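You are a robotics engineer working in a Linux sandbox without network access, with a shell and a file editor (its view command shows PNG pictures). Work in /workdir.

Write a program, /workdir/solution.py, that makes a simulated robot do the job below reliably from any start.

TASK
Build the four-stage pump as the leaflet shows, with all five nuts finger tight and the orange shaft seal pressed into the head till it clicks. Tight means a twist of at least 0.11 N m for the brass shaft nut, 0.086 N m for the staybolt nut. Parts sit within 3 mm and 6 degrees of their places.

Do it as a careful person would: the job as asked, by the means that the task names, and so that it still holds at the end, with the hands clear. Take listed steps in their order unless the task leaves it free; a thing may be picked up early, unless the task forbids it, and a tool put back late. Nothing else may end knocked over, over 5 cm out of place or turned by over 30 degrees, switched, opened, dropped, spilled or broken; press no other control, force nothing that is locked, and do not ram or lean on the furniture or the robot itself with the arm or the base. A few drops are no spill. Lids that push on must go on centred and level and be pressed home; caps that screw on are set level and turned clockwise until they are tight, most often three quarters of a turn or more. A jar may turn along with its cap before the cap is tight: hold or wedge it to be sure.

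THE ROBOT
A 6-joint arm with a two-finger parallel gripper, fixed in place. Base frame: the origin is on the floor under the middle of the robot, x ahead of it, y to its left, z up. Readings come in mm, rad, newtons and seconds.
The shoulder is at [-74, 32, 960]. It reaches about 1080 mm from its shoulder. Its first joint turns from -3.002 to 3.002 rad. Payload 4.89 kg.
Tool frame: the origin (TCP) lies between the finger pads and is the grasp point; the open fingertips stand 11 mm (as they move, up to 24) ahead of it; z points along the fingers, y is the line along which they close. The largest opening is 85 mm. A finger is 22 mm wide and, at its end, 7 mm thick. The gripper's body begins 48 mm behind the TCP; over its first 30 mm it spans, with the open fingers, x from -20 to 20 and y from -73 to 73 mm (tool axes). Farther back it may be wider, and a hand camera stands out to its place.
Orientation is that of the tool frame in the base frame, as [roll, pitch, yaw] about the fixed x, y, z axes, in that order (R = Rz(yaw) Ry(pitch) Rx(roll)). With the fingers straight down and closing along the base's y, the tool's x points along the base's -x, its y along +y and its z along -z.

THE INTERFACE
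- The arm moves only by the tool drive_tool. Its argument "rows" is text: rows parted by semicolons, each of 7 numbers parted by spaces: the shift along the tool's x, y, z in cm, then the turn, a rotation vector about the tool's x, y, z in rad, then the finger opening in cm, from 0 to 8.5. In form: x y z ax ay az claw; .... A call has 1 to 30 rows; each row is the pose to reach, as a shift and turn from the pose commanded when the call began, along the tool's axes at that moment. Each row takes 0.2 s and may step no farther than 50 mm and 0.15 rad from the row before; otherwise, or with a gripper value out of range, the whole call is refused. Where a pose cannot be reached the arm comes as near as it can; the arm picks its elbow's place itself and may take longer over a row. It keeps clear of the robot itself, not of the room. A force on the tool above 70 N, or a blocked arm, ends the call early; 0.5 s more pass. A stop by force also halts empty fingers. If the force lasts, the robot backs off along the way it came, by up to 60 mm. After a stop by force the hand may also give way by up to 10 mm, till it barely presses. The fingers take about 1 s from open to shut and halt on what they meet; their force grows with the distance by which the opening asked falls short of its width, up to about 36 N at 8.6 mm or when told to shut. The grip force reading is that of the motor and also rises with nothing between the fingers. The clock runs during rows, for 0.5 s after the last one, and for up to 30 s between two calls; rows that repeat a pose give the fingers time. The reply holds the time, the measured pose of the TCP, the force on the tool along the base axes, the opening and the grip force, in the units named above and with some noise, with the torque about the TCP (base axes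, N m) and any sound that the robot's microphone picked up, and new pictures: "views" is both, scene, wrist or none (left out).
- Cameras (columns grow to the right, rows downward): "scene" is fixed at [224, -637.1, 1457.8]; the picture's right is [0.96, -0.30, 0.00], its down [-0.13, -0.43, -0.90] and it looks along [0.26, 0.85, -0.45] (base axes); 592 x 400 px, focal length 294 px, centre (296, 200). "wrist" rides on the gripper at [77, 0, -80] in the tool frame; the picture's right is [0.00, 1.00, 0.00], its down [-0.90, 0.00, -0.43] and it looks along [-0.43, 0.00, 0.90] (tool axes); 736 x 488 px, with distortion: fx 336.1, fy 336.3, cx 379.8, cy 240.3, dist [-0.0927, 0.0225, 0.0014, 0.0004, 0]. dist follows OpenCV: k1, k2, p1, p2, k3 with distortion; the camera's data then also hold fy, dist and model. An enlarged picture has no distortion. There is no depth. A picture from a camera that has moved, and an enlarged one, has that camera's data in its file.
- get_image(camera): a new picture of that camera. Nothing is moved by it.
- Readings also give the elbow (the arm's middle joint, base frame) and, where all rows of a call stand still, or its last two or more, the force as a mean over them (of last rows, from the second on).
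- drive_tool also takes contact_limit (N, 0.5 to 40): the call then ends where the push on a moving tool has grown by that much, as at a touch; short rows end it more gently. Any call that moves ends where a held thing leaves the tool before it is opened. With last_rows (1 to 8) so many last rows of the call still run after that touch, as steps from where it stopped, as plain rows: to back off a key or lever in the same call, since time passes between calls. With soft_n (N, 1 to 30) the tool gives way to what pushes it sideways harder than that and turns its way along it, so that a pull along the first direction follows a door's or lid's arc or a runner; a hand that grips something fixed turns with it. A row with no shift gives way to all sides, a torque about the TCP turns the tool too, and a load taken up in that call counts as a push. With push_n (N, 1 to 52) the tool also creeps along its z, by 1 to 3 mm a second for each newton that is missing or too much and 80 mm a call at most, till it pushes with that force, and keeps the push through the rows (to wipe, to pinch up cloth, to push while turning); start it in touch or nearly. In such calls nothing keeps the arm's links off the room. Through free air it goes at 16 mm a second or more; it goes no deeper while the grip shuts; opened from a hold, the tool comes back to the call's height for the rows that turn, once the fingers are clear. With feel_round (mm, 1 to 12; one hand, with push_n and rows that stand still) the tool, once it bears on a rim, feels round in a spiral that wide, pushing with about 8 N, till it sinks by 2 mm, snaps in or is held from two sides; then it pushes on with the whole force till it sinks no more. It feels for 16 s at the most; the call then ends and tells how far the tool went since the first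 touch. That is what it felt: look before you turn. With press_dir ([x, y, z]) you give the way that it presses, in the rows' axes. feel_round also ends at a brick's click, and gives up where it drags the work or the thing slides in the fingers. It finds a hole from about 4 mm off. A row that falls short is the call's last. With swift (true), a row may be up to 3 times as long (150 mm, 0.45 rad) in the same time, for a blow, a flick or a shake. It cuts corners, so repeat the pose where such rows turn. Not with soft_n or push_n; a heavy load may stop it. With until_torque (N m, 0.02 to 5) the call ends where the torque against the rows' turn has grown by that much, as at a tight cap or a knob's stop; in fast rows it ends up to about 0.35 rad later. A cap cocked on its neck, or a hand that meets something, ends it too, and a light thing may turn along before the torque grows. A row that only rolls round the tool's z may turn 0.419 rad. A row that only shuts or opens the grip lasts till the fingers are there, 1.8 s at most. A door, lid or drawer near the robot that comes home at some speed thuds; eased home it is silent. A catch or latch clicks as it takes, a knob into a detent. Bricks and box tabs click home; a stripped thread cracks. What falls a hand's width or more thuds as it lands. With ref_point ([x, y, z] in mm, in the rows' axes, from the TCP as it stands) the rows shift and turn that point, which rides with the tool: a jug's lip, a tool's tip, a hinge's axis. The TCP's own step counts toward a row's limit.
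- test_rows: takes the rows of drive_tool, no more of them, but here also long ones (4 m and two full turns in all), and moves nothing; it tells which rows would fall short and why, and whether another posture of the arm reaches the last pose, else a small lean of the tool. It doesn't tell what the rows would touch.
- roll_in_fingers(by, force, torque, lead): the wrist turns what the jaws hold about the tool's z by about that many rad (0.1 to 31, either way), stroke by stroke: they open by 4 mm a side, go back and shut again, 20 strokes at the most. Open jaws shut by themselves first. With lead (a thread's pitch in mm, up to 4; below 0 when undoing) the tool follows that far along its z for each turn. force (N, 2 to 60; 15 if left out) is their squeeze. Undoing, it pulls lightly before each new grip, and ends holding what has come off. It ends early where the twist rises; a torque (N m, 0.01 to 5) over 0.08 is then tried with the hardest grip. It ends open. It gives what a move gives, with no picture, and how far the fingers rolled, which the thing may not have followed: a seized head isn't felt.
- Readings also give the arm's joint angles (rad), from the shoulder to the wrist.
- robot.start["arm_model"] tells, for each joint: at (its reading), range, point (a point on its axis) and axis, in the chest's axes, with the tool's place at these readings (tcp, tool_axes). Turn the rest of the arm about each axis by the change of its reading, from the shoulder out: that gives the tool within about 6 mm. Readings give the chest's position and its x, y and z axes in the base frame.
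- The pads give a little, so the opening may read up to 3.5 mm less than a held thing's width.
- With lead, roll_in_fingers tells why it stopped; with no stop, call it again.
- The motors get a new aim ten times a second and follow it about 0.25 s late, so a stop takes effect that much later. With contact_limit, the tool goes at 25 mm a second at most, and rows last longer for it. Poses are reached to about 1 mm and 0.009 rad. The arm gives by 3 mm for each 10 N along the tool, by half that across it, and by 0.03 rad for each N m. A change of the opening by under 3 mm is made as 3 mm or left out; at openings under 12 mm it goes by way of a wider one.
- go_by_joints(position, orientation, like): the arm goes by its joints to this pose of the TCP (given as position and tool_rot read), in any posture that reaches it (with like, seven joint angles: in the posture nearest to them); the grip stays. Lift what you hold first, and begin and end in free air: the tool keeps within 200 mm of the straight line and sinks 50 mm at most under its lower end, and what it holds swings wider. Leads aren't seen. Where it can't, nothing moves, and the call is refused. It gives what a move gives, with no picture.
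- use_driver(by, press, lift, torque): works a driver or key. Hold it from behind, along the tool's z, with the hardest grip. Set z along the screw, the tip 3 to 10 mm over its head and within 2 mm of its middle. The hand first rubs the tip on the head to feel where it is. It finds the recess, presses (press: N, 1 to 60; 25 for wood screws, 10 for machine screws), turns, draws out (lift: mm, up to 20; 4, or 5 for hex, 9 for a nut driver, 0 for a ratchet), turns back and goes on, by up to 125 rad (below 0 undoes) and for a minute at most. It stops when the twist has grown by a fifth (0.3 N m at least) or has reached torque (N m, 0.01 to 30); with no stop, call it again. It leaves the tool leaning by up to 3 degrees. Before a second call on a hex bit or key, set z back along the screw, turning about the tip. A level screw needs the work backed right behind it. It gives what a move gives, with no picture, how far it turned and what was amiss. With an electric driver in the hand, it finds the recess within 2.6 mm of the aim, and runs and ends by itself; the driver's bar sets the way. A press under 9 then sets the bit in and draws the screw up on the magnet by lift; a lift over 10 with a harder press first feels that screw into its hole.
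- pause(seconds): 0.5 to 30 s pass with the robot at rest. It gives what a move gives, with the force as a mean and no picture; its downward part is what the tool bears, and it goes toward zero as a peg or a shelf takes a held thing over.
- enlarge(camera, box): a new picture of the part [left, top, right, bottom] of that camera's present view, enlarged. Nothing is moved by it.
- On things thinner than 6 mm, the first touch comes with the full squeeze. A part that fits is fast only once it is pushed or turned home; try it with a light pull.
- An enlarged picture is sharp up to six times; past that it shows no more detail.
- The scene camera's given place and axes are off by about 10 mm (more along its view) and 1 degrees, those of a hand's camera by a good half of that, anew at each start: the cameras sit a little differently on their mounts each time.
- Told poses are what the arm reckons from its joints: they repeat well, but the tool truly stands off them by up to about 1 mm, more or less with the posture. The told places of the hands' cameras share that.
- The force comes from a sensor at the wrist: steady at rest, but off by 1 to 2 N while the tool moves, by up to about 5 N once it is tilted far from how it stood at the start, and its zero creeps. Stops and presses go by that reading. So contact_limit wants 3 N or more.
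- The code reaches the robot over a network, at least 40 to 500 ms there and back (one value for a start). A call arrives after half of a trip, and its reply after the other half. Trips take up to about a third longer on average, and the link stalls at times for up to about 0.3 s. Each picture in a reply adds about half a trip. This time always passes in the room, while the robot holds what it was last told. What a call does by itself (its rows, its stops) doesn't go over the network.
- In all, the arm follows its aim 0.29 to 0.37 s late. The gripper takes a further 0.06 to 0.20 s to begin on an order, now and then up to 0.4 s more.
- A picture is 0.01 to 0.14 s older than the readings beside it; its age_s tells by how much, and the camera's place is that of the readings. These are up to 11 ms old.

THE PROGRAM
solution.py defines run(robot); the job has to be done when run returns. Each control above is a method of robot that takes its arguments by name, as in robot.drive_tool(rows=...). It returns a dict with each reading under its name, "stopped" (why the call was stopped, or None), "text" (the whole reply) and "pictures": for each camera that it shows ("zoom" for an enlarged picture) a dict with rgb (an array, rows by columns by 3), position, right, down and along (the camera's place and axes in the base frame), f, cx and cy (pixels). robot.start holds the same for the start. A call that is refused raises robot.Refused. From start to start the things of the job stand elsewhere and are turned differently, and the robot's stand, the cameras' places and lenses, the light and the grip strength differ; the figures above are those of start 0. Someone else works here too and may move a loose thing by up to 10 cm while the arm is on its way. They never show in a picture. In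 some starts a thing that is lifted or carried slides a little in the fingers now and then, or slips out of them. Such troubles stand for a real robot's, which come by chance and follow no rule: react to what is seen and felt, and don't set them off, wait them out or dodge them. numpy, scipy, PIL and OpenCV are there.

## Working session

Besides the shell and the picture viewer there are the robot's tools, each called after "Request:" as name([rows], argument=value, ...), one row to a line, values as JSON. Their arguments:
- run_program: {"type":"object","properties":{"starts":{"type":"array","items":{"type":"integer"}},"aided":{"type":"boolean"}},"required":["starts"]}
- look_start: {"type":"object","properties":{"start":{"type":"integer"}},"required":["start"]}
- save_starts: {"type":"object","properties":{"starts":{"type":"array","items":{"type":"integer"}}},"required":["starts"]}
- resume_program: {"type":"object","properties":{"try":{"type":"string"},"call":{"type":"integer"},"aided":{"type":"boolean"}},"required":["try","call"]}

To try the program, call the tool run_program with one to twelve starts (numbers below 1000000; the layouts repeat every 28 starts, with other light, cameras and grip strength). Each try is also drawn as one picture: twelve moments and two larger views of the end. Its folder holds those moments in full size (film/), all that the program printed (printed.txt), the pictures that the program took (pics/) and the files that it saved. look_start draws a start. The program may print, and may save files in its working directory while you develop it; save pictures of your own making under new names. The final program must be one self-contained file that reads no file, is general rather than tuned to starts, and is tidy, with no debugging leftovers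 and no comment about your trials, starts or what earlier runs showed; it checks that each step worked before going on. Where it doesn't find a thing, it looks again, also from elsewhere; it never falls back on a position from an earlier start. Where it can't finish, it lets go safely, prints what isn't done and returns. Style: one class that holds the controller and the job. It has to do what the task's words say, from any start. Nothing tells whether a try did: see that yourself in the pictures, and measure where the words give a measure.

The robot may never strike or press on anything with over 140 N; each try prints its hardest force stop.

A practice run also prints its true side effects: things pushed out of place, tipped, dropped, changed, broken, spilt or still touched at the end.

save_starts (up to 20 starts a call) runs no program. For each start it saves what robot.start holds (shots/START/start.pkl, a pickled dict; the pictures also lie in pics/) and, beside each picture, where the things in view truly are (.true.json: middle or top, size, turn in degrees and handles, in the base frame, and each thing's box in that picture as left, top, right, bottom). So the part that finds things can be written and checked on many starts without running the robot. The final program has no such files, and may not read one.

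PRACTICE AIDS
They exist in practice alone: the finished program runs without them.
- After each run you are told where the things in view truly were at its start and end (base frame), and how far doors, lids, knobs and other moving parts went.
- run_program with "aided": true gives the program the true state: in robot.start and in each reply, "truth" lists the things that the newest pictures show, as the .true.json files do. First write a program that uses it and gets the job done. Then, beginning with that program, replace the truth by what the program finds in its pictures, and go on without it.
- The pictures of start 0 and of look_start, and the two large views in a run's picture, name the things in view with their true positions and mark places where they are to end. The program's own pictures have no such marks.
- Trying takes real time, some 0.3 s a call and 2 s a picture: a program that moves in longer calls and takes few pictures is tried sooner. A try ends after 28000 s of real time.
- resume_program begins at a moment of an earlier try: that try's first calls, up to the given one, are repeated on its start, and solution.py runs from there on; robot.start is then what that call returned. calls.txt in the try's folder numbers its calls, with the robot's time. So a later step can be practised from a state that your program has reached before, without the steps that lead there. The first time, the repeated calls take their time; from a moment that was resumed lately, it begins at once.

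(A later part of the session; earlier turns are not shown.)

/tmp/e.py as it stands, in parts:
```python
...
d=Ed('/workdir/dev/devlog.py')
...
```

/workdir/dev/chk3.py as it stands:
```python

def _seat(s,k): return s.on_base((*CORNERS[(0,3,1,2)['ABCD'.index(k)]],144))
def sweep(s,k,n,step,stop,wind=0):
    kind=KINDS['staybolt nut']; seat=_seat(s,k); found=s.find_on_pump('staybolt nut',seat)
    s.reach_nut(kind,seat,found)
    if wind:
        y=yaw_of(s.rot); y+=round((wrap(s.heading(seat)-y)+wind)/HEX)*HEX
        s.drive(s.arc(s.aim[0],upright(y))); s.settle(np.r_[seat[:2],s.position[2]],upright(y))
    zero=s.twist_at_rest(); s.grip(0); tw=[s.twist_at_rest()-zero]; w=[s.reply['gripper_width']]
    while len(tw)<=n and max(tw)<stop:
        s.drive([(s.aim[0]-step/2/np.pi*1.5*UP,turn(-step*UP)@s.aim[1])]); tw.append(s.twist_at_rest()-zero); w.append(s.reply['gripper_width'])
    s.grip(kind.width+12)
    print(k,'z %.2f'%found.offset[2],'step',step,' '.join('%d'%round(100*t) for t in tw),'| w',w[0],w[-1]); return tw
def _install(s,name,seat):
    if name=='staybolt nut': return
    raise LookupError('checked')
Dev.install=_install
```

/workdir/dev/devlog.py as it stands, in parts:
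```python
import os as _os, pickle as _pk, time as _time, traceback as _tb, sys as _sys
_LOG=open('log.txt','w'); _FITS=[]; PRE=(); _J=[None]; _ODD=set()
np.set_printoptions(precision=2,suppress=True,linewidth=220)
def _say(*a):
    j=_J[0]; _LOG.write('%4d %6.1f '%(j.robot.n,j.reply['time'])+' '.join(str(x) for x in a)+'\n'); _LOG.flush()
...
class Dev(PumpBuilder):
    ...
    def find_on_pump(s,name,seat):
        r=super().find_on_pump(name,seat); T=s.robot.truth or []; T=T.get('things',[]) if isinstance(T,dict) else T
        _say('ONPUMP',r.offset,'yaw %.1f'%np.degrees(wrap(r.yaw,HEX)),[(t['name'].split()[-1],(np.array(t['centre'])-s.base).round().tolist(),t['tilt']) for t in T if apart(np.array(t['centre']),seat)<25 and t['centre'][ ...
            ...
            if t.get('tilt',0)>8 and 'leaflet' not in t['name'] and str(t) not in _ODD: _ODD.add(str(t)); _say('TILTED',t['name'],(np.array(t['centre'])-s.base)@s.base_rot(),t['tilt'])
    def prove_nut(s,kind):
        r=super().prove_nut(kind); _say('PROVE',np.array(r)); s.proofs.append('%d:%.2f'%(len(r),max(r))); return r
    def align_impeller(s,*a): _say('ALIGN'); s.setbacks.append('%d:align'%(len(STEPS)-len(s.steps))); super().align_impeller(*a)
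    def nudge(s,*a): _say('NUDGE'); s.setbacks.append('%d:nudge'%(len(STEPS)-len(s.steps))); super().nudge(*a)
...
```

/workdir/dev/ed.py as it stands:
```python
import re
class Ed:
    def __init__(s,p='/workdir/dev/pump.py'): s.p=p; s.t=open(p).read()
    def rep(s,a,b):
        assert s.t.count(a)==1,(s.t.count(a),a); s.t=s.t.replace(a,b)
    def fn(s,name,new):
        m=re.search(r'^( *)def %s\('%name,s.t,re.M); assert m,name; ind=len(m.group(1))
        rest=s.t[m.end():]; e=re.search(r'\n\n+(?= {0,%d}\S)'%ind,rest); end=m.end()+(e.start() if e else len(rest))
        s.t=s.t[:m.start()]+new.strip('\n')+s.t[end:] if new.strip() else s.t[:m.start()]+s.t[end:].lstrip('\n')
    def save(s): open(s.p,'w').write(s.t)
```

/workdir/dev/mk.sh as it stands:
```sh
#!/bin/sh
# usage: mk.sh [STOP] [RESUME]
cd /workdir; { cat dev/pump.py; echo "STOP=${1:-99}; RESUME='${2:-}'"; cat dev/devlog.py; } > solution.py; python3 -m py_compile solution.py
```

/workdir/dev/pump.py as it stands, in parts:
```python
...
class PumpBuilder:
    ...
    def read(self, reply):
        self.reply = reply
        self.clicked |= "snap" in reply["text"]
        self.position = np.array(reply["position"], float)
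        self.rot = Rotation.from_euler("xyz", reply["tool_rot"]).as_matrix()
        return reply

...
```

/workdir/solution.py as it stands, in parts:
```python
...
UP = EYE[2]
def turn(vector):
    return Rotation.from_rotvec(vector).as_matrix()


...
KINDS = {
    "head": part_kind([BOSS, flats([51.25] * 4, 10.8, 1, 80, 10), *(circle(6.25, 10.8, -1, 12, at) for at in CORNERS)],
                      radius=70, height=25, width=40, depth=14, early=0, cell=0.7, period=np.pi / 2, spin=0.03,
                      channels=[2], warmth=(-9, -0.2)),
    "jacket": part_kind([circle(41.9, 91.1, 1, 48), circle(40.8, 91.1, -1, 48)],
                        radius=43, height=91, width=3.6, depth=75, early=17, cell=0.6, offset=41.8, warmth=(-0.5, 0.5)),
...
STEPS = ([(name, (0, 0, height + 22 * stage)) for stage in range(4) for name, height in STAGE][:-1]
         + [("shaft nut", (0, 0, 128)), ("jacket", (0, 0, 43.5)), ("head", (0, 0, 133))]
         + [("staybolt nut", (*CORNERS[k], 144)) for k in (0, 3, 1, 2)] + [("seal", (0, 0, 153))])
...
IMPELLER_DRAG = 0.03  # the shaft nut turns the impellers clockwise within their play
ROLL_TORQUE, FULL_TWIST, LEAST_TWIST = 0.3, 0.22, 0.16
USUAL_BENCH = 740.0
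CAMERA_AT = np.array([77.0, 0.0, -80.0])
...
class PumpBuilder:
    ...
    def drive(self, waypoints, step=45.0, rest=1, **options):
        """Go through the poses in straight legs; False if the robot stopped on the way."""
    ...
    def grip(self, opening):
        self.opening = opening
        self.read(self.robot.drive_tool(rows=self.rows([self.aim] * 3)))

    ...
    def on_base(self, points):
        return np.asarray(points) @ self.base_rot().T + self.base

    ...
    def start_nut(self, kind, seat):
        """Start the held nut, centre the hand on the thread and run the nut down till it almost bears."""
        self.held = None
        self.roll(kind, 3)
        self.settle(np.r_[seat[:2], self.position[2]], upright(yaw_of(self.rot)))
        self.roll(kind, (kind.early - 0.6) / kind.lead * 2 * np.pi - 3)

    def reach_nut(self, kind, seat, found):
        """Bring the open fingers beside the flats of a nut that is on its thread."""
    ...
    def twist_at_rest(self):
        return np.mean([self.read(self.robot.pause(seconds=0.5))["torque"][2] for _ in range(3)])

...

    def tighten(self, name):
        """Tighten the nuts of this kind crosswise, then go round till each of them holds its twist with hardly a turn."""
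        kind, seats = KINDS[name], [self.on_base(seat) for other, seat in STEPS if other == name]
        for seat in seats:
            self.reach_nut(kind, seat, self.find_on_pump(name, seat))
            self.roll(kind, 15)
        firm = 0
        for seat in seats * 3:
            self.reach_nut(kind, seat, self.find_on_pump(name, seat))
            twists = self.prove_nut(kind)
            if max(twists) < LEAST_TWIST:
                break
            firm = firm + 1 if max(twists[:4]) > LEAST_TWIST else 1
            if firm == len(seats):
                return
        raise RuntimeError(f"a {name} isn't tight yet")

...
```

```bash
cd /workdir && for d in runs/037_start* runs/030_start*; do python3 - "$d" <<'E'
import sys,re
T=open(sys.argv[1]+'/log.txt').read().split('TIGHTEN')
f=lambda L:[ (re.search(r'rolled: ([-\d.]+)',l).group(1)[:4] if 'rolled:' in l else l[-120:]) for l in L.split('PROVE')[0].split('STEP')[0].split('\n') if ' roll_ ' in l]
print(sys.argv[1][-2:],[f(x) for x in T[1:]])
E
done; awk '/STEP 14 /{p=1} /STEP 15 /{exit} p' runs/037_start69/log.txt | grep roll_ | cut -c1-220;  awk '/STEP 15 /{p=1} /STEP 16 /{exit} p' runs/037_start69/log.txt | grep -E "roll_|contact|SETB|ONP" | cut -c1-220; awk '/STEP 17 /{p=1} /TIGHTEN/{if(p)exit} p' runs/037_start63/log.txt | grep -E "roll_|contact|SETB|ONP" | cut -c1-220
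```

```text
57 [['2.23'], ['4.85', '3.33', '4.22', '3.96']]
60 [['2.25'], ['4.43', '2.44', '4.25', '3.97']]
61 [['2.30'], ['4.55', '3.15', '3.92', '4.10']]
62 [['2.98'], ['4.71', '3.36', '4.27', '3.99']]
63 [['2.75'], ['4.36', '3.19', '4.36', '3.19']]
64 [['2.30'], ['4.46', '3.17', '4.29', '4.01']]
65 [['2.18'], ['4.45', '2.26', '3.84', '3.99']]
66 [['3.15'], ['4.57', '3.33', '3.94', '4.11']]
67 [['2.18'], ['4.36', '3.36', '4.18', '3.91']]
68 [['2.39'], ['4.62', '3.17', '4.01', '3.73']]
69 [['2.21'], ['4.83', '5.44', '4.20', '3.94']]
70 [['2.98'], ['4.69', '2.26', '4.24', '3.80']]
28 [['2.25', '0.0'], ['4.41', '3.35', '3.80', '3.96', '0.0', '0.14', '0.0']]
30 [['2.21', '0.0'], ['4.38', '3.15', '3.77', '3.92', '0.0', '0.14', '0.0']]
31 [['2.26', '0.01'], ['4.43', '3.17', '3.99', '3.71', '0.01', '0.15', '0.0']]
34 [['2.26', '0.01'], ['4.45', '3.00', '3.82', '3.56', '0.0', '0.15', '0.01']]
37 [['2.26', '0.01']]
46 [['2.19', '0.0'], ['4.53', '2.44', '3.92', '3.66', '0.0', '0.14', '0.0']]
47 [['2.35', '0.0'], ['4.60', '2.61', '3.97', '3.7', '0.0', '0.15', '0.01']]
51 [['3.15', '0.0'], ['4.48', '2.61', '3.87', '3.68', '0.0', '0.14', '0.01']]
52 [['2.37', '0.01'], ['4.62', '2.44', '3.99', '3.73', '0.01', '0.34', '0.0']]
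53 [['2.26', '0.01'], ['4.45', '3.00', '3.82', '3.56', '0.01', '0.15', '0.01']]
54 [['2.23', '0.0'], ['4.41', '2.44', '3.96', '3.96', '0.0', '0.14', '0.01']]
55 [['2.26', '0.01'], ['4.45', '3.00', '3.84', '3.56', '0.01', '0.15', '0.01']]
 353  788.4     roll_ {'by': 3, 'lead': 1.5, 'torque': 0.3} [490.8 506.1 918.9] F [-0.8, 1.0, 0.0] w 26.4 fingers rolled: 3.002 | strokes: 3
 356  807.8     roll_ {'by': 27.997047515419293, 'lead': 1.5, 'torque': 0.3} [490.3 505.9 916.3] F [-0.7, 0.2, 0.7] w 26.4 fingers rolled: 17.628 | strokes: 7
 357  871.5     roll_ {'by': 10.369047515419293, 'lead': 1.5, 'torque': 0.3} [490.2 506.2 914.6] F [-0.6, -0.2, 0.4] w 26.4 fingers rolled: 10.367 | strokes: 5
 364  931.1     drive {'contact_limit': 6} [674.4 298.1 767.4] F [-1.5, 0.1, -0.1] w 33.2 
 372  949.1     drive {'contact_limit': 6} [377.2 505.8 920. ] F [-0.5, 0.0, 1.0] w 16.7 stopped in row 2: the force on the tool changed by as much as was asked; the commanded pose now lies on the row's line, as far alon
 373  951.1     roll_ {'by': 3, 'lead': 1.5, 'torque': 0.3} [377.7 505.8 920.7] F [0.1, -0.4, 0.0] w 27.3 fingers rolled: 3.002 | strokes: 3
 377  971.6     roll_ {'by': 27.997047515419293, 'lead': 1.5, 'torque': 0.3} [377.5 505.6 916.6] F [-1.3, -0.1, 0.6] w 26.0 fingers rolled: 17.453 | strokes: 7
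 378 1035.3     roll_ {'by': 10.544047515419294, 'lead': 1.5, 'torque': 0.3} [377.8 506.1 914.3] F [-0.7, 0.2, 0.5] w 26.0 fingers rolled: 10.542 | strokes: 5
 381 1089.7 ONPUMP [0.37 0.52 1.21] yaw 7.8 []
 457 1251.5     drive {'contact_limit': 6} [ 524.9 -793.8  768.3] F [0.0, 0.4, -0.6] w 33.1 
 462 1264.1     drive {'contact_limit': 5} [ 474.2 -729.8  767.1] F [-0.2, 0.0, 0.1] w 17.2 stopped in row 2: the force on the tool changed by as much as was asked; the commanded pose now lies on the row's line, as far a
 468 1271.7     drive {'contact_limit': 6} [ 476.  -731.7  766.8] F [-0.6, 0.2, 0.2] w 33.1 
 474 1285.9     drive {'contact_limit': 6} [ 375.7 -440.1  919.3] F [-0.1, 0.3, 0.2] w 16.8 stopped in row 2: the force on the tool changed by as much as was asked; the commanded pose now lies on the row's line, as far a
 475 1287.8     roll_ {'by': 3, 'lead': 1.5, 'torque': 0.3} [ 374.2 -440.2  918.7] F [-0.3, -0.3, -0.9] w 26.4 fingers rolled: 3.002 | strokes: 2
 479 1299.9     roll_ {'by': 27.997047515419293, 'lead': 1.5, 'torque': 0.3} [ 374.8 -439.7  915.6] F [0.3, 0.0, -0.5] w 26.4 fingers rolled: 16.581 | strokes: 6
 480 1362.0     roll_ {'by': 11.416047515419294, 'lead': 1.5, 'torque': 0.3} [ 374.8 -440.4  913.6] F [-0.9, 0.1, -1.0] w 26.4 fingers rolled: 11.414 | strokes: 5
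 484 1421.5 ONPUMP [0.1  0.5  0.84] yaw 25.2 []
```

```bash
cd /workdir && python3 - <<'E'
import sys; sys.path.insert(0,'dev')
from ed import Ed
e=Ed()
e.rep("ROLL_TORQUE, FULL_TWIST, LEAST_TWIST = 0.3, 0.22, 0.16\n",
"""ROLL_TORQUES = 0.12, 0.3
PROOF_TWISTS = 0.22, 0.16, 0.16, 0.16, 0.15, 0.14, 0.13  # by round; a weak grip is pried open by the higher ones
""")
e.fn('roll','''
    def roll(self, kind, by, torque=ROLL_TORQUES[0]):
        """Turn the nut between the fingers by so much, or till it resists."""
        for _ in range(5):
            reply = self.read(self.robot.roll_in_fingers(by=min(by, 31), lead=kind.lead, torque=torque))
            self.aim, self.opening = (self.position, self.rot), reply["gripper_width"]
            by -= reply["fingers rolled"]
            if reply["stopped"] or by < 0.6:
                break
''')
e.rep("(kind.early - 0.6) / kind.lead * 2 * np.pi - 3","kind.early / kind.lead * 2 * np.pi - 3")
e.fn('prove_nut','''
    def prove_nut(self, kind, twist):
        """Whether the nut between the fingers holds this twist with hardly a turn; if not, it is tightened further."""
        zero = self.twist_at_rest()
        self.grip(0)
        for count in range(12):
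            firm = count < 3
            self.drive([(self.aim[0], turn(-0.03 * UP) @ self.aim[1])])
            if self.twist_at_rest() - zero > (twist if firm else PROOF_TWISTS[0]):
                break
        self.grip(kind.width + 12)
        return firm
''')
e.fn('tighten','''
    def tighten(self, name):
        """Tighten the nuts of this kind crosswise and by degrees; one eases the others, so go round till none gives."""
        kind, seats = KINDS[name], [self.on_base(seat) for other, seat in STEPS if other == name]
        for torque, seat in product(ROLL_TORQUES, seats):
            self.reach_nut(kind, seat, self.find_on_pump(name, seat))
            self.roll(kind, 15, torque)
        for twist in PROOF_TWISTS:
            firm = True
            for seat in reversed(seats):
                self.reach_nut(kind, seat, self.find_on_pump(name, seat))
                firm &= self.prove_nut(kind, twist)
            if firm:
                return
        raise RuntimeError(f"a {name} isn't tight yet")
''')
e.save()
e=Ed('/workdir/dev/devlog.py')
e.rep("""    def prove_nut(s,kind):
        r=super().prove_nut(kind); _say('PROVE',np.array(r)); s.proofs.append('%d:%.2f'%(len(r),max(r))); return r
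""","""    def twist_at_rest(s):
        t=super().twist_at_rest(); _TW.append(t); return t
    def prove_nut(s,kind,twist):
        _TW.clear(); r=super().prove_nut(kind,twist); t=np.array(_TW[1:])-_TW[0]; _say('PROVE',twist,r,t); s.proofs.append('%d:%d'%(len(t),100*max(t))); return r
""")
e.rep("_ODD=set()","_ODD=set(); _TW=[]")
e.save()
E
cat > dev/exp.py <<'E'
_t0=Dev.tighten
def _t(s,name):
    for k in 'ABCD':
        seat=_seat(s,k); s.reach_nut(KINDS[name],seat,s.find_on_pump(name,seat)); s.roll(KINDS[name],2.5)
    _t0(s,name)
    for k in 'ABCD': sweep(s,k,6,0.012,0.11)
    for k in 'BADC': sweep(s,k,4,-0.02,9); sweep(s,k,4,0.02,9)
Dev.tighten=_t
E
sh dev/mk.sh 99 /workdir/runs/037_start60/state17.pkl && cat dev/chk3.py dev/exp.py >> solution.py && python3 -m py_compile solution.py
```

```text
(no output)
```

Request:
resume_program(try="037_start60", call=403)

```text
start 60: the program ran to its end; ended at 2270 s after 641 calls; force stops 0; side effects: none; picture: runs/042_start60/film.png
truly, at the start (base frame, mm): stage chamber middle [613.0, 449.0, 753.0], turned 80.0 degrees; stage impeller middle [744.0, 209.0, 746.0], turned -91.0 degrees; spacer sleeve middle [495.0, 412.0, 745.0], turned -122.0 degrees; stage chamber middle [240.0, 560.0, 753.0], turned 44.0 degrees; stage impeller middle [454.0, 342.0, 746.0], turned -31.0 degrees; spacer sleeve middle [322.0, 503.0, 745.0], turned -136.0 degrees; stage chamber middle [116.0, 762.0, 753.0], turned -119.0 degrees; stage impeller middle [538.0, 264.0, 746.0], turned -179.0 degrees; spacer sleeve middle [529.0, 757.0, 745.0], turned -165.0 degrees; stage chamber middle [264.0, 737.0, 753.0], turned 12.0 degrees; stage impeller middle [362.0, 440.0, 746.0], turned -8.0 degrees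; outer jacket middle [346.0, 629.0, 786.0], turned -104.0 degrees; pump head middle [645.0, 622.0, 752.0], turned 150.0 degrees; brass shaft nut middle [377.0, 814.0, 745.0], turned 149.0 degrees; orange shaft seal middle [769.0, 502.0, 745.0], turned -48.0 degrees; staybolt nut middle [757.0, 432.0, 745.0], turned 4.0 degrees
truly, at the end (base frame, mm): outer jacket middle [470.0, 541.0, 829.0], turned -118.0 degrees; pump head middle [470.0, 541.0, 884.0], turned 135.0 degrees; orange shaft seal middle [769.0, 502.0, 745.0], turned -48.0 degrees; staybolt nut middle [470.0, 598.0, 889.0], turned 176.0 degrees; staybolt nut middle [527.0, 541.0, 889.0], turned 174.0 degrees; staybolt nut middle [414.0, 541.0, 889.0], turned -121.0 degrees; staybolt nut middle [470.0, 484.0, 889.0], turned 3.0 degrees; leaflet middle [807.0, 749.0, 873.0], turned -50.0 degrees
A z -0.16 step 0.012 -3 6 9 15 | w 16.7 17.3
B z -0.25 step 0.012 1 15 | w 16.7 17.3
C z -0.03 step 0.012 -4 2 10 16 | w 16.7 17.3
D z 0.97 step 0.012 -10 -6 -1 9 9 12 | w 17.3 17.3
B z -0.07 step -0.02 3 -6 -7 -13 -13 | w 16.7 17.3
B z 0.04 step 0.02 -6 6 12 15 21 | w 17.3 17.3
A z 0.01 step -0.02 -4 -9 -11 -18 -18 | w 16.7 17.3
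A z 0.69 step 0.02 0 11 18 20 25 | w 17.3 17.3
D z -0.02 step -0.02 -5 -11 -9 -8 -9 | w 17.3 17.3
D z -0.26 step 0.02 -2 11 14 16 18 | w 17.3 17.3
C z 0.10 step -0.02 0 -9 -10 -15 -13 | w 16.7 17.3
C z 0.03 step 0.02 0 11 16 19 22 | w 16.7 17.3
Stopped: checked. Not done: seal.
[] 3:0.23 4:24 2:22 11:24 2:22 2:19 2:19 1:16 2:22
```

```bash
cd /workdir && grep -E "PROVE|roll_" runs/042_start60/log.txt | sed -e "s/'lead': 1.5, //" -e 's/\[[^]]*\] F \[[^]]*\]//' | cut -c1-190
```

```text
   6 1339.1     roll_ {'by': 2.5, 'torque': 0.12}  w 25.8 fingers rolled: 2.496 | strokes: 2
  13 1360.1     roll_ {'by': 2.5, 'torque': 0.12}  w 25.8 fingers rolled: 2.496 | strokes: 2
  20 1381.4     roll_ {'by': 2.5, 'torque': 0.12}  w 25.8 fingers rolled: 2.496 | strokes: 2
  27 1402.5     roll_ {'by': 2.5, 'torque': 0.12}  w 25.8 fingers rolled: 2.496 | strokes: 2
  34 1423.0     roll_ {'by': 15, 'torque': 0.12}  w 25.8 fingers rolled: 1.431 | strokes: 3 | stopped: the twist at the wrist rose to the torque asked for
  41 1448.8     roll_ {'by': 15, 'torque': 0.12}  w 25.8 fingers rolled: 0.82 | strokes: 2 | stopped: the twist at the wrist rose to the torque asked for
  48 1472.4     roll_ {'by': 15, 'torque': 0.12}  w 25.8 fingers rolled: 1.396 | strokes: 3 | stopped: the twist at the wrist rose to the torque asked for
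  57 1500.1     roll_ {'by': 15, 'torque': 0.12}  w 25.8 fingers rolled: 1.065 | strokes: 3 | stopped: the twist at the wrist rose to the torque asked for
  64 1525.9     roll_ {'by': 15, 'torque': 0.3}  w 26.5 fingers rolled: 0.0 | strokes: 2 | stopped: the twist at the wrist rose to the torque asked for
  71 1546.6     roll_ {'by': 15, 'torque': 0.3}  w 25.8 fingers rolled: 0.454 | strokes: 2 | stopped: the twist at the wrist rose to the torque asked for
  79 1571.1     roll_ {'by': 15, 'torque': 0.3}  w 25.8 fingers rolled: 0.157 | strokes: 2 | stopped: the twist at the wrist rose to the torque asked for
  86 1593.8     roll_ {'by': 15, 'torque': 0.3}  w 25.8 fingers rolled: 0.157 | strokes: 2 | stopped: the twist at the wrist rose to the torque asked for
 115 1642.3 PROVE 0.22 False [0.13 0.18 0.16 0.24]
 136 1668.2 PROVE 0.22 True [0.17 0.22]
 191 1731.8 PROVE 0.22 False [0.07 0.1  0.13 0.11 0.14 0.16 0.16 0.19 0.21 0.21 0.25]
 210 1755.7 PROVE 0.22 True [0.11 0.23]
 231 1781.5 PROVE 0.16 True [0.12 0.2 ]
 250 1804.9 PROVE 0.16 True [0.15 0.19]
 265 1823.8 PROVE 0.16 True [0.16]
 284 1847.0 PROVE 0.16 True [0.14 0.22]
```

```bash
cd /workdir && python3 - <<'E'
import sys; sys.path.insert(0,'dev')
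from ed import Ed
e=Ed()
e.rep("def roll(self, kind, by, torque=ROLL_TORQUES[0]):","def roll(self, kind, by, torque=ROLL_TORQUES[-1]):")
e.save()
E
sh dev/mk.sh; for d in runs/030_start* runs/037_start*; do grep -B1 "SETBACK" $d/log.txt | python3 -c "
import sys,re
L=sys.stdin.read().split('\n'); o=[]
for a,b in zip(L,L[1:]):
    if 'SETBACK' in b:
        m=re.search(r'\[([-\d. ]+)\]',a); o.append(b.split('SETBACK the')[-1].replace(' out of the fingers','').replace(\" isn't where it was\",' moved')+('@%d'%(float(m.group(1).split()[2])-740) if m and 'slip' in b else ''))
print('$d'[5:],','.join(o))"; done
```

```text
030_start28 
030_start30  sleeve slipped@198, impeller moved, impeller slipped@40
030_start31 
030_start34 
030_start37  grip missed the sleeve, chamber slipped@190, head slipped@222, head isn't on the pump
030_start46  fingers were stopped above the chamber, chamber moved
030_start47  grip missed the chamber
030_start51 
030_start52 
030_start53  grip missed the impeller, shaft nut slipped@61
030_start54  impeller slipped@56
030_start55  grip missed the chamber
037_start57  jacket sits badly in the fingers
037_start60  impeller slipped@166
037_start61 
037_start62  fingers were stopped above the chamber, chamber moved
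037_start63  sleeve slipped@161, chamber slipped@103
037_start64 
037_start65  grip missed the chamber
037_start66 
037_start67 
037_start68  jacket sits badly in the fingers
037_start69  fingers were stopped above the chamber, chamber moved
037_start70  staybolt nut slipped@153
```

Request:
run_program(starts=[71,72,73,74,75,76,77,78,79,80,81,82])

```text
start 71: the program ran to its end; ended at 2219 s after 782 calls; force stops 0; side effects: none; picture: runs/043_start71/film.png
truly, at the start (base frame, mm): stage chamber middle [458.0, 764.0, 753.0], turned 79.0 degrees; stage impeller middle [618.0, 793.0, 746.0], turned 139.0 degrees; spacer sleeve middle [479.0, 400.0, 745.0], turned -79.0 degrees; stage chamber middle [411.0, 896.0, 753.0], turned -78.0 degrees; stage impeller middle [409.0, 457.0, 746.0], turned 170.0 degrees; spacer sleeve middle [319.0, 543.0, 745.0], turned 137.0 degrees; stage chamber middle [281.0, 622.0, 753.0], turned 71.0 degrees; stage impeller middle [632.0, 317.0, 746.0], turned 18.0 degrees; spacer sleeve middle [90.0, 837.0, 745.0], turned 80.0 degrees; stage chamber middle [195.0, 746.0, 753.0], turned 75.0 degrees; stage impeller middle [629.0, 446.0, 746.0], turned -44.0 degrees; outer jacket middle [235.0, 937.0, 786.0], turned 70.0 degrees; pump head middle [686.0, 560.0, 752.0], turned -59.0 degrees; brass shaft nut middle [340.0, 681.0, 745.0], turned 95.0 degrees; orange shaft seal middle [546.0, 512.0, 745.0], turned -27.0 degrees; staybolt nut middle [784.0, 249.0, 745.0], turned 15.0 degrees
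truly, at the end (base frame, mm): outer jacket middle [470.0, 612.0, 829.0], turned 31.0 degrees; pump head middle [471.0, 612.0, 884.0], turned -45.0 degrees; orange shaft seal middle [471.0, 612.0, 897.0], turned -72.0 degrees; staybolt nut middle [414.0, 612.0, 889.0], turned 179.0 degrees; staybolt nut middle [470.0, 668.0, 889.0], turned -126.0 degrees; staybolt nut middle [527.0, 612.0, 889.0], turned 50.0 degrees; staybolt nut middle [470.0, 555.0, 889.0], turned 60.0 degrees
The pump is built.
['7:the grip missed the impeller', '10:the grip missed the impeller'] 6:25 1:28 3:22 2:24 10:22 3:24 2:18 2:22 3:24 1:17

start 72: the program ran to its end; ended at 2186 s after 753 calls; force stops 0; side effects: none; picture: runs/043_start72/film.png
truly, at the start (base frame, mm): stage chamber middle [641.0, 640.0, 753.0], turned 146.0 degrees; stage impeller middle [523.0, 750.0, 746.0], turned 106.0 degrees; spacer sleeve middle [561.0, 663.0, 745.0], turned -22.0 degrees; stage chamber middle [324.0, 942.0, 753.0], turned -138.0 degrees; stage impeller middle [825.0, 389.0, 746.0], turned -72.0 degrees; spacer sleeve middle [254.0, 581.0, 745.0], turned -159.0 degrees; stage chamber middle [429.0, 675.0, 753.0], turned 148.0 degrees; stage impeller middle [678.0, 291.0, 746.0], turned -66.0 degrees; spacer sleeve middle [285.0, 650.0, 745.0], turned 108.0 degrees; stage chamber middle [102.0, 731.0, 753.0], turned 171.0 degrees; stage impeller middle [341.0, 382.0, 746.0], turned 96.0 degrees; outer jacket middle [249.0, 804.0, 786.0], turned 28.0 degrees; pump head middle [731.0, 540.0, 752.0], turned -143.0 degrees; brass shaft nut middle [165.0, 646.0, 745.0], turned -164.0 degrees; orange shaft seal middle [476.0, 340.0, 745.0], turned 46.0 degrees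; staybolt nut middle [521.0, 413.0, 745.0], turned 156.0 degrees
truly, at the end (base frame, mm): outer jacket middle [470.0, 541.0, 829.0], turned 7.0 degrees; pump head middle [470.0, 541.0, 884.0], turned -135.0 degrees; orange shaft seal middle [470.0, 541.0, 897.0], turned 66.0 degrees; staybolt nut middle [527.0, 541.0, 889.0], turned -69.0 degrees; staybolt nut middle [470.0, 484.0, 889.0], turned 175.0 degrees; staybolt nut middle [414.0, 541.0, 889.0], turned -124.0 degrees; staybolt nut middle [470.0, 598.0, 889.0], turned -6.0 degrees
The pump is built.
[] 6:27 2:19 6:23 3:28 12:24 2:28 3:23 2:18 2:19 1:17

start 73: the program ran to its end; ended at 2093 s after 768 calls; force stops 0; side effects: none; picture: runs/043_start73/film.png
truly, at the start (base frame, mm): stage chamber middle [166.0, 597.0, 753.0], turned 0.0 degrees; stage impeller middle [609.0, 664.0, 746.0], turned 27.0 degrees; spacer sleeve middle [102.0, 757.0, 745.0], turned 35.0 degrees; stage chamber middle [347.0, 852.0, 753.0], turned -12.0 degrees; stage impeller middle [430.0, 378.0, 746.0], turned -159.0 degrees; spacer sleeve middle [558.0, 608.0, 745.0], turned -39.0 degrees; stage chamber middle [453.0, 732.0, 753.0], turned 45.0 degrees; stage impeller middle [810.0, 258.0, 746.0], turned 109.0 degrees; spacer sleeve middle [320.0, 503.0, 745.0], turned -136.0 degrees; stage chamber middle [297.0, 642.0, 753.0], turned 37.0 degrees; stage impeller middle [598.0, 201.0, 746.0], turned -2.0 degrees; outer jacket middle [261.0, 956.0, 786.0], turned -175.0 degrees; pump head middle [650.0, 411.0, 752.0], turned 71.0 degrees; brass shaft nut middle [336.0, 437.0, 745.0], turned 36.0 degrees; orange shaft seal middle [723.0, 505.0, 745.0], turned 4.0 degrees; staybolt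 nut middle [604.0, 296.0, 745.0], turned -1.0 degrees
truly, at the end (base frame, mm): outer jacket middle [470.0, 541.0, 829.0], turned 164.0 degrees; pump head middle [471.0, 541.0, 884.0], turned 135.0 degrees; orange shaft seal middle [471.0, 541.0, 897.0], turned 20.0 degrees; staybolt nut middle [527.0, 541.0, 889.0], turned 171.0 degrees; staybolt nut middle [414.0, 541.0, 889.0], turned -60.0 degrees; staybolt nut middle [470.0, 598.0, 889.0], turned 53.0 degrees; staybolt nut middle [470.0, 484.0, 889.0], turned -1.0 degrees; leaflet middle [740.0, 802.0, 873.0], turned -50.0 degrees
The pump is built.
['17:the staybolt nut slipped out of the fingers'] 7:31 1:19 4:23 3:25 9:22 3:23 3:18 2:19 2:20 2:16

start 74: the program ran to its end; ended at 1962 s after 753 calls; force stops 0; side effects: none; picture: runs/043_start74/film.png
truly, at the start (base frame, mm): stage chamber middle [431.0, 672.0, 753.0], turned 128.0 degrees; stage impeller middle [504.0, 277.0, 746.0], turned 26.0 degrees; spacer sleeve middle [265.0, 426.0, 745.0], turned 63.0 degrees; stage chamber middle [189.0, 750.0, 753.0], turned 40.0 degrees; stage impeller middle [610.0, 345.0, 746.0], turned 176.0 degrees; spacer sleeve middle [279.0, 643.0, 745.0], turned -58.0 degrees; stage chamber middle [365.0, 797.0, 753.0], turned 69.0 degrees; stage impeller middle [889.0, 262.0, 746.0], turned -45.0 degrees; spacer sleeve middle [345.0, 525.0, 745.0], turned -66.0 degrees; stage chamber middle [578.0, 612.0, 753.0], turned 64.0 degrees; stage impeller middle [786.0, 292.0, 746.0], turned 80.0 degrees; outer jacket middle [352.0, 979.0, 786.0], turned 33.0 degrees; pump head middle [713.0, 496.0, 752.0], turned -55.0 degrees; brass shaft nut middle [325.0, 573.0, 745.0], turned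 46.0 degrees; orange shaft seal middle [738.0, 356.0, 745.0], turned 123.0 degrees; staybolt nut middle [597.0, 252.0, 745.0], turned 171.0 degrees
truly, at the end (base frame, mm): outer jacket middle [470.0, 470.0, 829.0], turned 9.0 degrees; pump head middle [471.0, 471.0, 884.0], turned -45.0 degrees; orange shaft seal middle [471.0, 471.0, 897.0], turned 145.0 degrees; staybolt nut middle [414.0, 470.0, 889.0], turned -3.0 degrees; staybolt nut middle [527.0, 470.0, 889.0], turned -7.0 degrees; staybolt nut middle [470.0, 414.0, 889.0], turned -123.0 degrees; staybolt nut middle [470.0, 527.0, 889.0], turned 114.0 degrees
The pump is built.
[] 6:24 1:19 6:25 2:29 11:28 2:23 1:18 1:19 2:19 2:20

start 75: the program ran to its end; ended at 2028 s after 801 calls; force stops 0; side effects: none; picture: runs/043_start75/film.png
truly, at the start (base frame, mm): stage chamber middle [794.0, -545.0, 753.0], turned -102.0 degrees; stage impeller middle [387.0, -483.0, 746.0], turned -146.0 degrees; spacer sleeve middle [670.0, -309.0, 745.0], turned -138.0 degrees; stage chamber middle [930.0, -423.0, 753.0], turned 112.0 degrees; stage impeller middle [465.0, -419.0, 746.0], turned 4.0 degrees; spacer sleeve middle [650.0, -218.0, 745.0], turned -16.0 degrees; stage chamber middle [689.0, -453.0, 753.0], turned 114.0 degrees; stage impeller middle [309.0, -848.0, 746.0], turned 116.0 degrees; spacer sleeve middle [709.0, -184.0, 745.0], turned -116.0 degrees; stage chamber middle [570.0, -367.0, 753.0], turned -35.0 degrees; stage impeller middle [298.0, -616.0, 746.0], turned -51.0 degrees; outer jacket middle [975.0, -223.0, 786.0], turned -144.0 degrees; pump head middle [649.0, -668.0, 752.0], turned 64.0 degrees; orange shaft seal middle [482.0, -759.0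, 745.0], turned -106.0 degrees; staybolt nut middle [448.0, -603.0, 745.0], turned -83.0 degrees; staybolt nut middle [407.0, -739.0, 745.0], turned -146.0 degrees
truly, at the end (base frame, mm): outer jacket middle [541.0, -541.0, 829.0], turned 109.0 degrees; pump head middle [541.0, -541.0, 884.0], turned 45.0 degrees; orange shaft seal middle [541.0, -541.0, 897.0], turned -85.0 degrees; staybolt nut middle [541.0, -597.0, 889.0], turned -38.0 degrees; staybolt nut middle [484.0, -541.0, 889.0], turned 28.0 degrees; staybolt nut middle [598.0, -541.0, 889.0], turned 24.0 degrees; staybolt nut middle [541.0, -484.0, 889.0], turned 28.0 degrees; leaflet middle [796.0, -801.0, 873.0], turned -138.0 degrees
The pump is built.
[] 6:22 1:25 4:24 1:24 6:23 2:25 1:25 1:21 4:23 1:19 1:16 1:22 1:17 2:23

start 76: the program ran to its end; ended at 2121 s after 753 calls; force stops 0; side effects: none; picture: runs/043_start76/film.png
truly, at the start (base frame, mm): stage chamber middle [708.0, 562.0, 753.0], turned 27.0 degrees; stage impeller middle [654.0, 235.0, 746.0], turned -174.0 degrees; spacer sleeve middle [466.0, 456.0, 745.0], turned -153.0 degrees; stage chamber middle [537.0, 778.0, 753.0], turned -71.0 degrees; stage impeller middle [773.0, 280.0, 746.0], turned 127.0 degrees; spacer sleeve middle [414.0, 506.0, 745.0], turned -54.0 degrees; stage chamber middle [463.0, 609.0, 753.0], turned -61.0 degrees; stage impeller middle [554.0, 332.0, 746.0], turned -14.0 degrees; spacer sleeve middle [493.0, 689.0, 745.0], turned -47.0 degrees; stage chamber middle [328.0, 738.0, 753.0], turned -6.0 degrees; stage impeller middle [728.0, 164.0, 746.0], turned -48.0 degrees; outer jacket middle [291.0, 888.0, 786.0], turned -13.0 degrees; pump head middle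 [796.0, 446.0, 752.0], turned 112.0 degrees; brass shaft nut middle [386.0, 798.0, 745.0], turned -159.0 degrees; orange shaft seal middle [910.0, 419.0, 745.0], turned -16.0 degrees; staybolt nut middle [916.0, 344.0, 745.0], turned 6.0 degrees
truly, at the end (base frame, mm): outer jacket middle [576.0, 506.0, 829.0], turned -69.0 degrees; pump head middle [577.0, 506.0, 884.0], turned 135.0 degrees; orange shaft seal middle [577.0, 506.0, 897.0], turned 21.0 degrees; staybolt nut middle [576.0, 562.0, 889.0], turned 174.0 degrees; staybolt nut middle [520.0, 506.0, 889.0], turned 2.0 degrees; staybolt nut middle [633.0, 506.0, 889.0], turned 171.0 degrees; staybolt nut middle [576.0, 449.0, 889.0], turned -60.0 degrees
The pump is built.
[] 4:23 1:16 4:24 2:22 8:22 4:22 2:20 2:20 2:18 2:17

start 77: the program ran to its end; ended at 2097 s after 809 calls; force stops 0; side effects: none; picture: runs/043_start77/film.png
truly, at the start (base frame, mm): stage chamber middle [592.0, 58.0, 753.0], turned 129.0 degrees; stage impeller middle [548.0, -262.0, 746.0], turned 47.0 degrees; spacer sleeve middle [755.0, 21.0, 745.0], turned 25.0 degrees; stage chamber middle [626.0, 172.0, 753.0], turned -85.0 degrees; stage impeller middle [678.0, -577.0, 746.0], turned -170.0 degrees; spacer sleeve middle [338.0, -90.0, 745.0], turned -3.0 degrees; stage chamber middle [469.0, 103.0, 753.0], turned 87.0 degrees; stage impeller middle [647.0, -97.0, 746.0], turned 143.0 degrees; spacer sleeve middle [815.0, 194.0, 745.0], turned 162.0 degrees; stage chamber middle [359.0, 114.0, 753.0], turned 137.0 degrees; stage impeller middle [406.0, -561.0, 746.0], turned -25.0 degrees; outer jacket middle [539.0, 402.0, 786.0], turned 101.0 degrees; pump head middle [678.0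, -271.0, 752.0], turned 140.0 degrees; brass shaft nut middle [546.0, 315.0, 745.0], turned 1.0 degrees; orange shaft seal middle [346.0, -139.0, 745.0], turned -125.0 degrees; staybolt nut middle [423.0, -426.0, 745.0], turned 147.0 degrees
truly, at the end (base frame, mm): outer jacket middle [515.0, -100.0, 829.0], turned 73.0 degrees; pump head middle [516.0, -100.0, 884.0], turned -180.0 degrees; orange shaft seal middle [516.0, -100.0, 897.0], turned -76.0 degrees; staybolt nut middle [555.0, -140.0, 889.0], turned -161.0 degrees; staybolt nut middle [555.0, -60.0, 889.0], turned 128.0 degrees; staybolt nut middle [475.0, -140.0, 889.0], turned -111.0 degrees; staybolt nut middle [475.0, -60.0, 889.0], turned 133.0 degrees
The pump is built.
['3:the grip missed the chamber'] 6:27 1:24 2:23 3:28 9:26 2:27 6:26 1:19 2:19 2:25 1:24 1:17 2:23 1:21

start 78: the program ran to its end; ended at 1949 s after 762 calls; force stops 0; side effects: none; picture: runs/043_start78/film.png
truly, at the start (base frame, mm): stage chamber middle [255.0, 583.0, 753.0], turned -40.0 degrees; stage impeller middle [546.0, 392.0, 746.0], turned -112.0 degrees; spacer sleeve middle [207.0, 656.0, 745.0], turned 56.0 degrees; stage chamber middle [319.0, 776.0, 753.0], turned -124.0 degrees; stage impeller middle [774.0, 176.0, 746.0], turned 166.0 degrees; spacer sleeve middle [299.0, 656.0, 745.0], turned -52.0 degrees; stage chamber middle [506.0, 682.0, 753.0], turned 101.0 degrees; stage impeller middle [459.0, 317.0, 746.0], turned -39.0 degrees; spacer sleeve middle [38.0, 816.0, 745.0], turned 47.0 degrees; stage chamber middle [79.0, 706.0, 753.0], turned 98.0 degrees; stage impeller middle [567.0, 259.0, 746.0], turned 63.0 degrees; outer jacket middle [214.0, 938.0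, 786.0], turned -16.0 degrees; pump head middle [679.0, 436.0, 752.0], turned -51.0 degrees; brass shaft nut middle [462.0, 762.0, 745.0], turned -167.0 degrees; orange shaft seal middle [745.0, 375.0, 745.0], turned -148.0 degrees; staybolt nut middle [730.0, 560.0, 745.0], turned 72.0 degrees
truly, at the end (base frame, mm): outer jacket middle [435.0, 506.0, 829.0], turned -60.0 degrees; pump head middle [436.0, 505.0, 884.0], turned -45.0 degrees; orange shaft seal middle [435.0, 506.0, 897.0], turned -123.0 degrees; staybolt nut middle [435.0, 449.0, 889.0], turned -178.0 degrees; staybolt nut middle [435.0, 562.0, 889.0], turned -9.0 degrees; staybolt nut middle [491.0, 506.0, 889.0], turned 51.0 degrees; staybolt nut middle [378.0, 506.0, 889.0], turned 119.0 degrees
The pump is built.
[] 7:25 1:23 3:22 12:21 12:20 2:22 2:18 2:21 1:19 2:19

start 79: the program ran to its end; ended at 1975 s after 752 calls; force stops 0; side effects: none; picture: runs/043_start79/film.png
truly, at the start (base frame, mm): stage chamber middle [683.0, -4.0, 753.0], turned 62.0 degrees; stage impeller middle [395.0, -362.0, 746.0], turned -23.0 degrees; spacer sleeve middle [365.0, -18.0, 745.0], turned 138.0 degrees; stage chamber middle [434.0, 309.0, 753.0], turned 42.0 degrees; stage impeller middle [482.0, -621.0, 746.0], turned -93.0 degrees; spacer sleeve middle [668.0, -160.0, 745.0], turned 162.0 degrees; stage chamber middle [505.0, 155.0, 753.0], turned -134.0 degrees; stage impeller middle [488.0, -290.0, 746.0], turned -99.0 degrees; spacer sleeve middle [787.0, 171.0, 745.0], turned 79.0 degrees; stage chamber middle [623.0, 164.0, 753.0], turned 167.0 degrees; stage impeller middle [730.0, -448.0, 746.0], turned -161.0 degrees; outer jacket middle [715.0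, 356.0, 786.0], turned 151.0 degrees; pump head middle [622.0, -258.0, 752.0], turned 23.0 degrees; brass shaft nut middle [688.0, 78.0, 745.0], turned -172.0 degrees; orange shaft seal middle [641.0, -107.0, 745.0], turned 53.0 degrees; staybolt nut middle [389.0, -236.0, 745.0], turned 169.0 degrees
truly, at the end (base frame, mm): outer jacket middle [515.0, -100.0, 829.0], turned 127.0 degrees; pump head middle [515.0, -100.0, 884.0], turned 91.0 degrees; orange shaft seal middle [515.0, -100.0, 897.0], turned 5.0 degrees; staybolt nut middle [475.0, -60.0, 889.0], turned 17.0 degrees; staybolt nut middle [555.0, -60.0, 889.0], turned 67.0 degrees; staybolt nut middle [475.0, -140.0, 889.0], turned 15.0 degrees; staybolt nut middle [555.0, -140.0, 889.0], turned -115.0 degrees
The pump is built.
[] 6:28 1:19 4:23 3:28 7:23 3:23 2:22 2:23 2:17 2:21

start 80: the program ran to its end; ended at 2058 s after 759 calls; force stops 0; side effects: none; picture: runs/043_start80/film.png
truly, at the start (base frame, mm): stage chamber middle [449.0, -158.0, 753.0], turned 78.0 degrees; stage impeller middle [577.0, -537.0, 746.0], turned 11.0 degrees; spacer sleeve middle [666.0, -378.0, 745.0], turned -117.0 degrees; stage chamber middle [662.0, -100.0, 753.0], turned 42.0 degrees; stage impeller middle [260.0, -407.0, 746.0], turned -44.0 degrees; spacer sleeve middle [398.0, -225.0, 745.0], turned 85.0 degrees; stage chamber middle [626.0, -224.0, 753.0], turned -47.0 degrees; stage impeller middle [260.0, -637.0, 746.0], turned 146.0 degrees; stage chamber middle [578.0, -31.0, 753.0], turned -61.0 degrees; stage impeller middle [407.0, -561.0, 746.0], turned -5.0 degrees; outer jacket middle [786.0, -308.0, 786.0], turned 123.0 degrees; pump head middle [363.0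, -770.0, 752.0], turned -76.0 degrees; brass shaft nut middle [293.0, -324.0, 745.0], turned 111.0 degrees; orange shaft seal middle [325.0, -272.0, 745.0], turned 139.0 degrees; staybolt nut middle [354.0, -479.0, 745.0], turned 112.0 degrees; staybolt nut middle [317.0, -440.0, 745.0], turned -12.0 degrees
truly, at the end (base frame, mm): outer jacket middle [435.0, -364.0, 829.0], turned 109.0 degrees; pump head middle [435.0, -364.0, 884.0], turned -45.0 degrees; orange shaft seal middle [435.0, -364.0, 897.0], turned 163.0 degrees; staybolt nut middle [435.0, -421.0, 889.0], turned -100.0 degrees; staybolt nut middle [492.0, -364.0, 889.0], turned 142.0 degrees; staybolt nut middle [435.0, -308.0, 889.0], turned 148.0 degrees; staybolt nut middle [378.0, -364.0, 889.0], turned -33.0 degrees
The pump is built.
['0:the chamber slipped out of the fingers', '6:the fingers were stopped above the chamber', "9:the chamber isn't where it was"] 3:22 6:22 2:22 11:24 4:24 2:23 3:21 1:17 2:22

start 81: the program ran to its end; ended at 2086 s after 718 calls; force stops 0; side effects: none; picture: runs/043_start81/film.png
truly, at the start (base frame, mm): stage chamber middle [342.0, 838.0, 753.0], turned -123.0 degrees; stage impeller middle [835.0, 485.0, 746.0], turned 87.0 degrees; spacer sleeve middle [523.0, 367.0, 745.0], turned -46.0 degrees; stage chamber middle [582.0, 694.0, 753.0], turned -26.0 degrees; stage impeller middle [729.0, 363.0, 746.0], turned -41.0 degrees; spacer sleeve middle [421.0, 725.0, 745.0], turned 146.0 degrees; stage chamber middle [318.0, 686.0, 753.0], turned -134.0 degrees; stage impeller middle [468.0, 320.0, 746.0], turned 92.0 degrees; spacer sleeve middle [514.0, 833.0, 745.0], turned 108.0 degrees; stage chamber middle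 [408.0, 420.0, 753.0], turned 101.0 degrees; stage impeller middle [581.0, 411.0, 746.0], turned -73.0 degrees; outer jacket middle [209.0, 879.0, 786.0], turned 2.0 degrees; pump head middle [636.0, 268.0, 752.0], turned 177.0 degrees; brass shaft nut middle [155.0, 622.0, 745.0], turned 73.0 degrees; orange shaft seal middle [783.0, 261.0, 745.0], turned 40.0 degrees; staybolt nut middle [881.0, 325.0, 745.0], turned -29.0 degrees
truly, at the end (base frame, mm): outer jacket middle [470.0, 541.0, 829.0], turned -21.0 degrees; pump head middle [470.0, 541.0, 884.0], turned -135.0 degrees; orange shaft seal middle [470.0, 541.0, 897.0], turned 74.0 degrees; staybolt nut middle [470.0, 484.0, 889.0], turned 118.0 degrees; staybolt nut middle [470.0, 598.0, 889.0], turned 53.0 degrees; staybolt nut middle [527.0, 541.0, 889.0], turned -133.0 degrees; staybolt nut middle [414.0, 541.0, 889.0], turned 178.0 degrees
The pump is built.
[] 6:25 1:25 4:23 2:22 12:22 2:25 1:20 2:18 1:18 1:24

start 82: the program ran to its end; ended at 2027 s after 764 calls; force stops 0; side effects: none; picture: runs/043_start82/film.png
truly, at the start (base frame, mm): stage chamber middle [528.0, 695.0, 753.0], turned -24.0 degrees; stage impeller middle [576.0, 247.0, 746.0], turned 164.0 degrees; spacer sleeve middle [413.0, 719.0, 745.0], turned 126.0 degrees; stage chamber middle [377.0, 896.0, 753.0], turned 62.0 degrees; stage impeller middle [695.0, 355.0, 746.0], turned -129.0 degrees; spacer sleeve middle [414.0, 794.0, 745.0], turned 80.0 degrees; stage chamber middle [255.0, 702.0, 753.0], turned 177.0 degrees; stage impeller middle [456.0, 334.0, 746.0], turned -32.0 degrees; spacer sleeve middle [418.0, 657.0, 745.0], turned 43.0 degrees; stage chamber middle [352.0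, 489.0, 753.0], turned 100.0 degrees; stage impeller middle [807.0, 343.0, 746.0], turned 121.0 degrees; outer jacket middle [286.0, 974.0, 786.0], turned -145.0 degrees; pump head middle [703.0, 538.0, 752.0], turned -67.0 degrees; brass shaft nut middle [222.0, 579.0, 745.0], turned -14.0 degrees; orange shaft seal middle [505.0, 281.0, 745.0], turned -79.0 degrees; staybolt nut middle [855.0, 498.0, 745.0], turned 87.0 degrees
truly, at the end (base frame, mm): outer jacket middle [470.0, 541.0, 829.0], turned -157.0 degrees; pump head middle [470.0, 541.0, 884.0], turned -45.0 degrees; orange shaft seal middle [470.0, 541.0, 897.0], turned -52.0 degrees; staybolt nut middle [470.0, 484.0, 889.0], turned -121.0 degrees; staybolt nut middle [470.0, 598.0, 889.0], turned -66.0 degrees; staybolt nut middle [527.0, 541.0, 889.0], turned -70.0 degrees; staybolt nut middle [414.0, 541.0, 889.0], turned 58.0 degrees; leaflet middle [707.0, 805.0, 873.0], turned -45.0 degrees
The pump is built.
['1:the fingers were stopped above the impeller', "1:the impeller isn't where it was"] 6:24 1:27 4:24 2:24 12:19 2:23 3:19 2:21 1:18 1:24
```

```bash
cd /workdir; grep -l -i "leant" runs/043_start*/log.txt runs/043_start*/printed.txt; cat runs/043_start71/printed.txt | cut -c1-200; for d in runs/043_start*; do echo $d $(grep ONPUMP $d/log.txt | head -15 | sed -e 's/.*ONPUMP \[//' -e 's/\].*//' | awk '{printf "%.1f/%.1f ", sqrt($1*$1+$2*$2), $3}'); done
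```

```text
The pump is built.
['7:the grip missed the impeller', '10:the grip missed the impeller'] 6:25 1:28 3:22 2:24 10:22 3:24 2:18 2:22 3:24 1:17
runs/043_start71 0.1/1.0 0.3/0.2 0.4/0.7 0.2/0.7 0.3/0.2 0.2/1.6 0.4/0.8 0.3/0.5 0.5/-0.2 0.9/0.9 0.3/-0.2 0.4/-0.1 0.4/-0.0 0.5/-0.8 0.5/-0.6
runs/043_start72 0.7/0.9 0.3/0.1 0.5/0.5 0.7/0.8 0.2/-0.1 0.3/0.2 0.7/0.8 0.3/0.2 0.6/0.3 1.0/0.9 0.0/0.2 0.5/-0.6 0.5/-0.6 0.5/-0.4 0.5/-0.7
runs/043_start73 0.7/0.7 0.2/0.1 0.2/0.7 0.6/0.9 0.3/0.1 0.2/1.5 0.9/0.9 0.3/0.5 0.2/1.5 1.0/1.0 0.4/0.6 0.5/-0.3 0.5/-0.1 0.5/-0.5 0.5/0.9
runs/043_start74 0.1/0.6 0.1/0.3 0.7/-1.2 0.2/0.6 0.2/0.3 0.5/0.5 0.3/0.5 0.3/0.4 0.8/0.3 0.8/0.7 0.4/0.7 0.5/-0.2 0.5/-0.1 0.5/-0.4 0.5/-0.4
runs/043_start75 0.6/0.7 0.2/0.5 0.1/0.4 0.3/0.8 0.2/0.4 0.5/0.5 1.0/0.8 0.2/0.6 0.4/0.5 0.2/0.7 0.3/0.8 0.5/0.1 0.5/0.1 0.5/-0.3 0.5/-0.5
runs/043_start76 0.4/0.6 0.2/0.1 0.3/-0.8 0.3/0.5 0.4/0.2 0.4/1.2 0.6/0.6 0.1/0.5 0.4/0.5 1.3/0.7 0.4/0.2 0.5/-0.3 0.5/0.3 0.4/0.8 0.5/-0.5
runs/043_start77 0.7/0.6 0.1/-0.0 0.2/0.3 1.0/0.5 0.2/0.3 0.8/1.1 0.6/0.7 0.1/0.4 0.3/0.7 0.4/0.7 0.4/0.7 0.5/0.1 0.5/0.1 0.6/-0.2 0.7/-0.3
runs/043_start78 0.2/0.7 0.2/0.0 0.5/2.1 0.5/0.7 0.5/0.4 0.6/-0.4 0.5/0.6 0.5/0.4 0.5/0.6 0.7/0.8 0.5/0.6 0.5/-0.3 0.6/-0.1 0.5/-0.5 0.5/-0.5
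runs/043_start79 0.6/0.5 0.5/-0.0 0.4/0.4 0.2/0.6 0.5/0.4 0.6/-0.7 0.7/0.7 0.5/0.2 0.5/0.5 0.5/0.7 0.2/0.4 0.5/0.0 0.5/0.0 0.6/-0.5 0.5/0.5
runs/043_start80 0.8/1.0 0.4/-0.1 0.5/1.5 0.5/0.7 0.2/-0.1 0.4/0.7 1.4/1.1 0.3/0.0 0.3/0.5 1.1/1.0 0.5/0.3 0.6/-0.5 0.4/0.2 0.6/-0.4 0.6/-0.8
runs/043_start81 0.3/0.6 0.4/-0.2 0.2/0.3 0.3/0.6 0.5/0.5 0.3/1.2 0.2/0.7 0.3/0.5 0.2/0.7 0.9/0.7 0.0/0.7 0.7/1.4 0.5/-0.5 0.5/-0.5 0.5/-0.7
runs/043_start82 0.6/0.9 0.5/0.3 0.3/1.4 0.6/0.6 0.3/0.1 0.7/-0.7 0.7/0.8 0.2/0.3 0.7/0.3 0.8/0.9 0.4/0.5 0.7/-0.5 0.7/0.0 0.7/-0.1 0.6/-0.5
```

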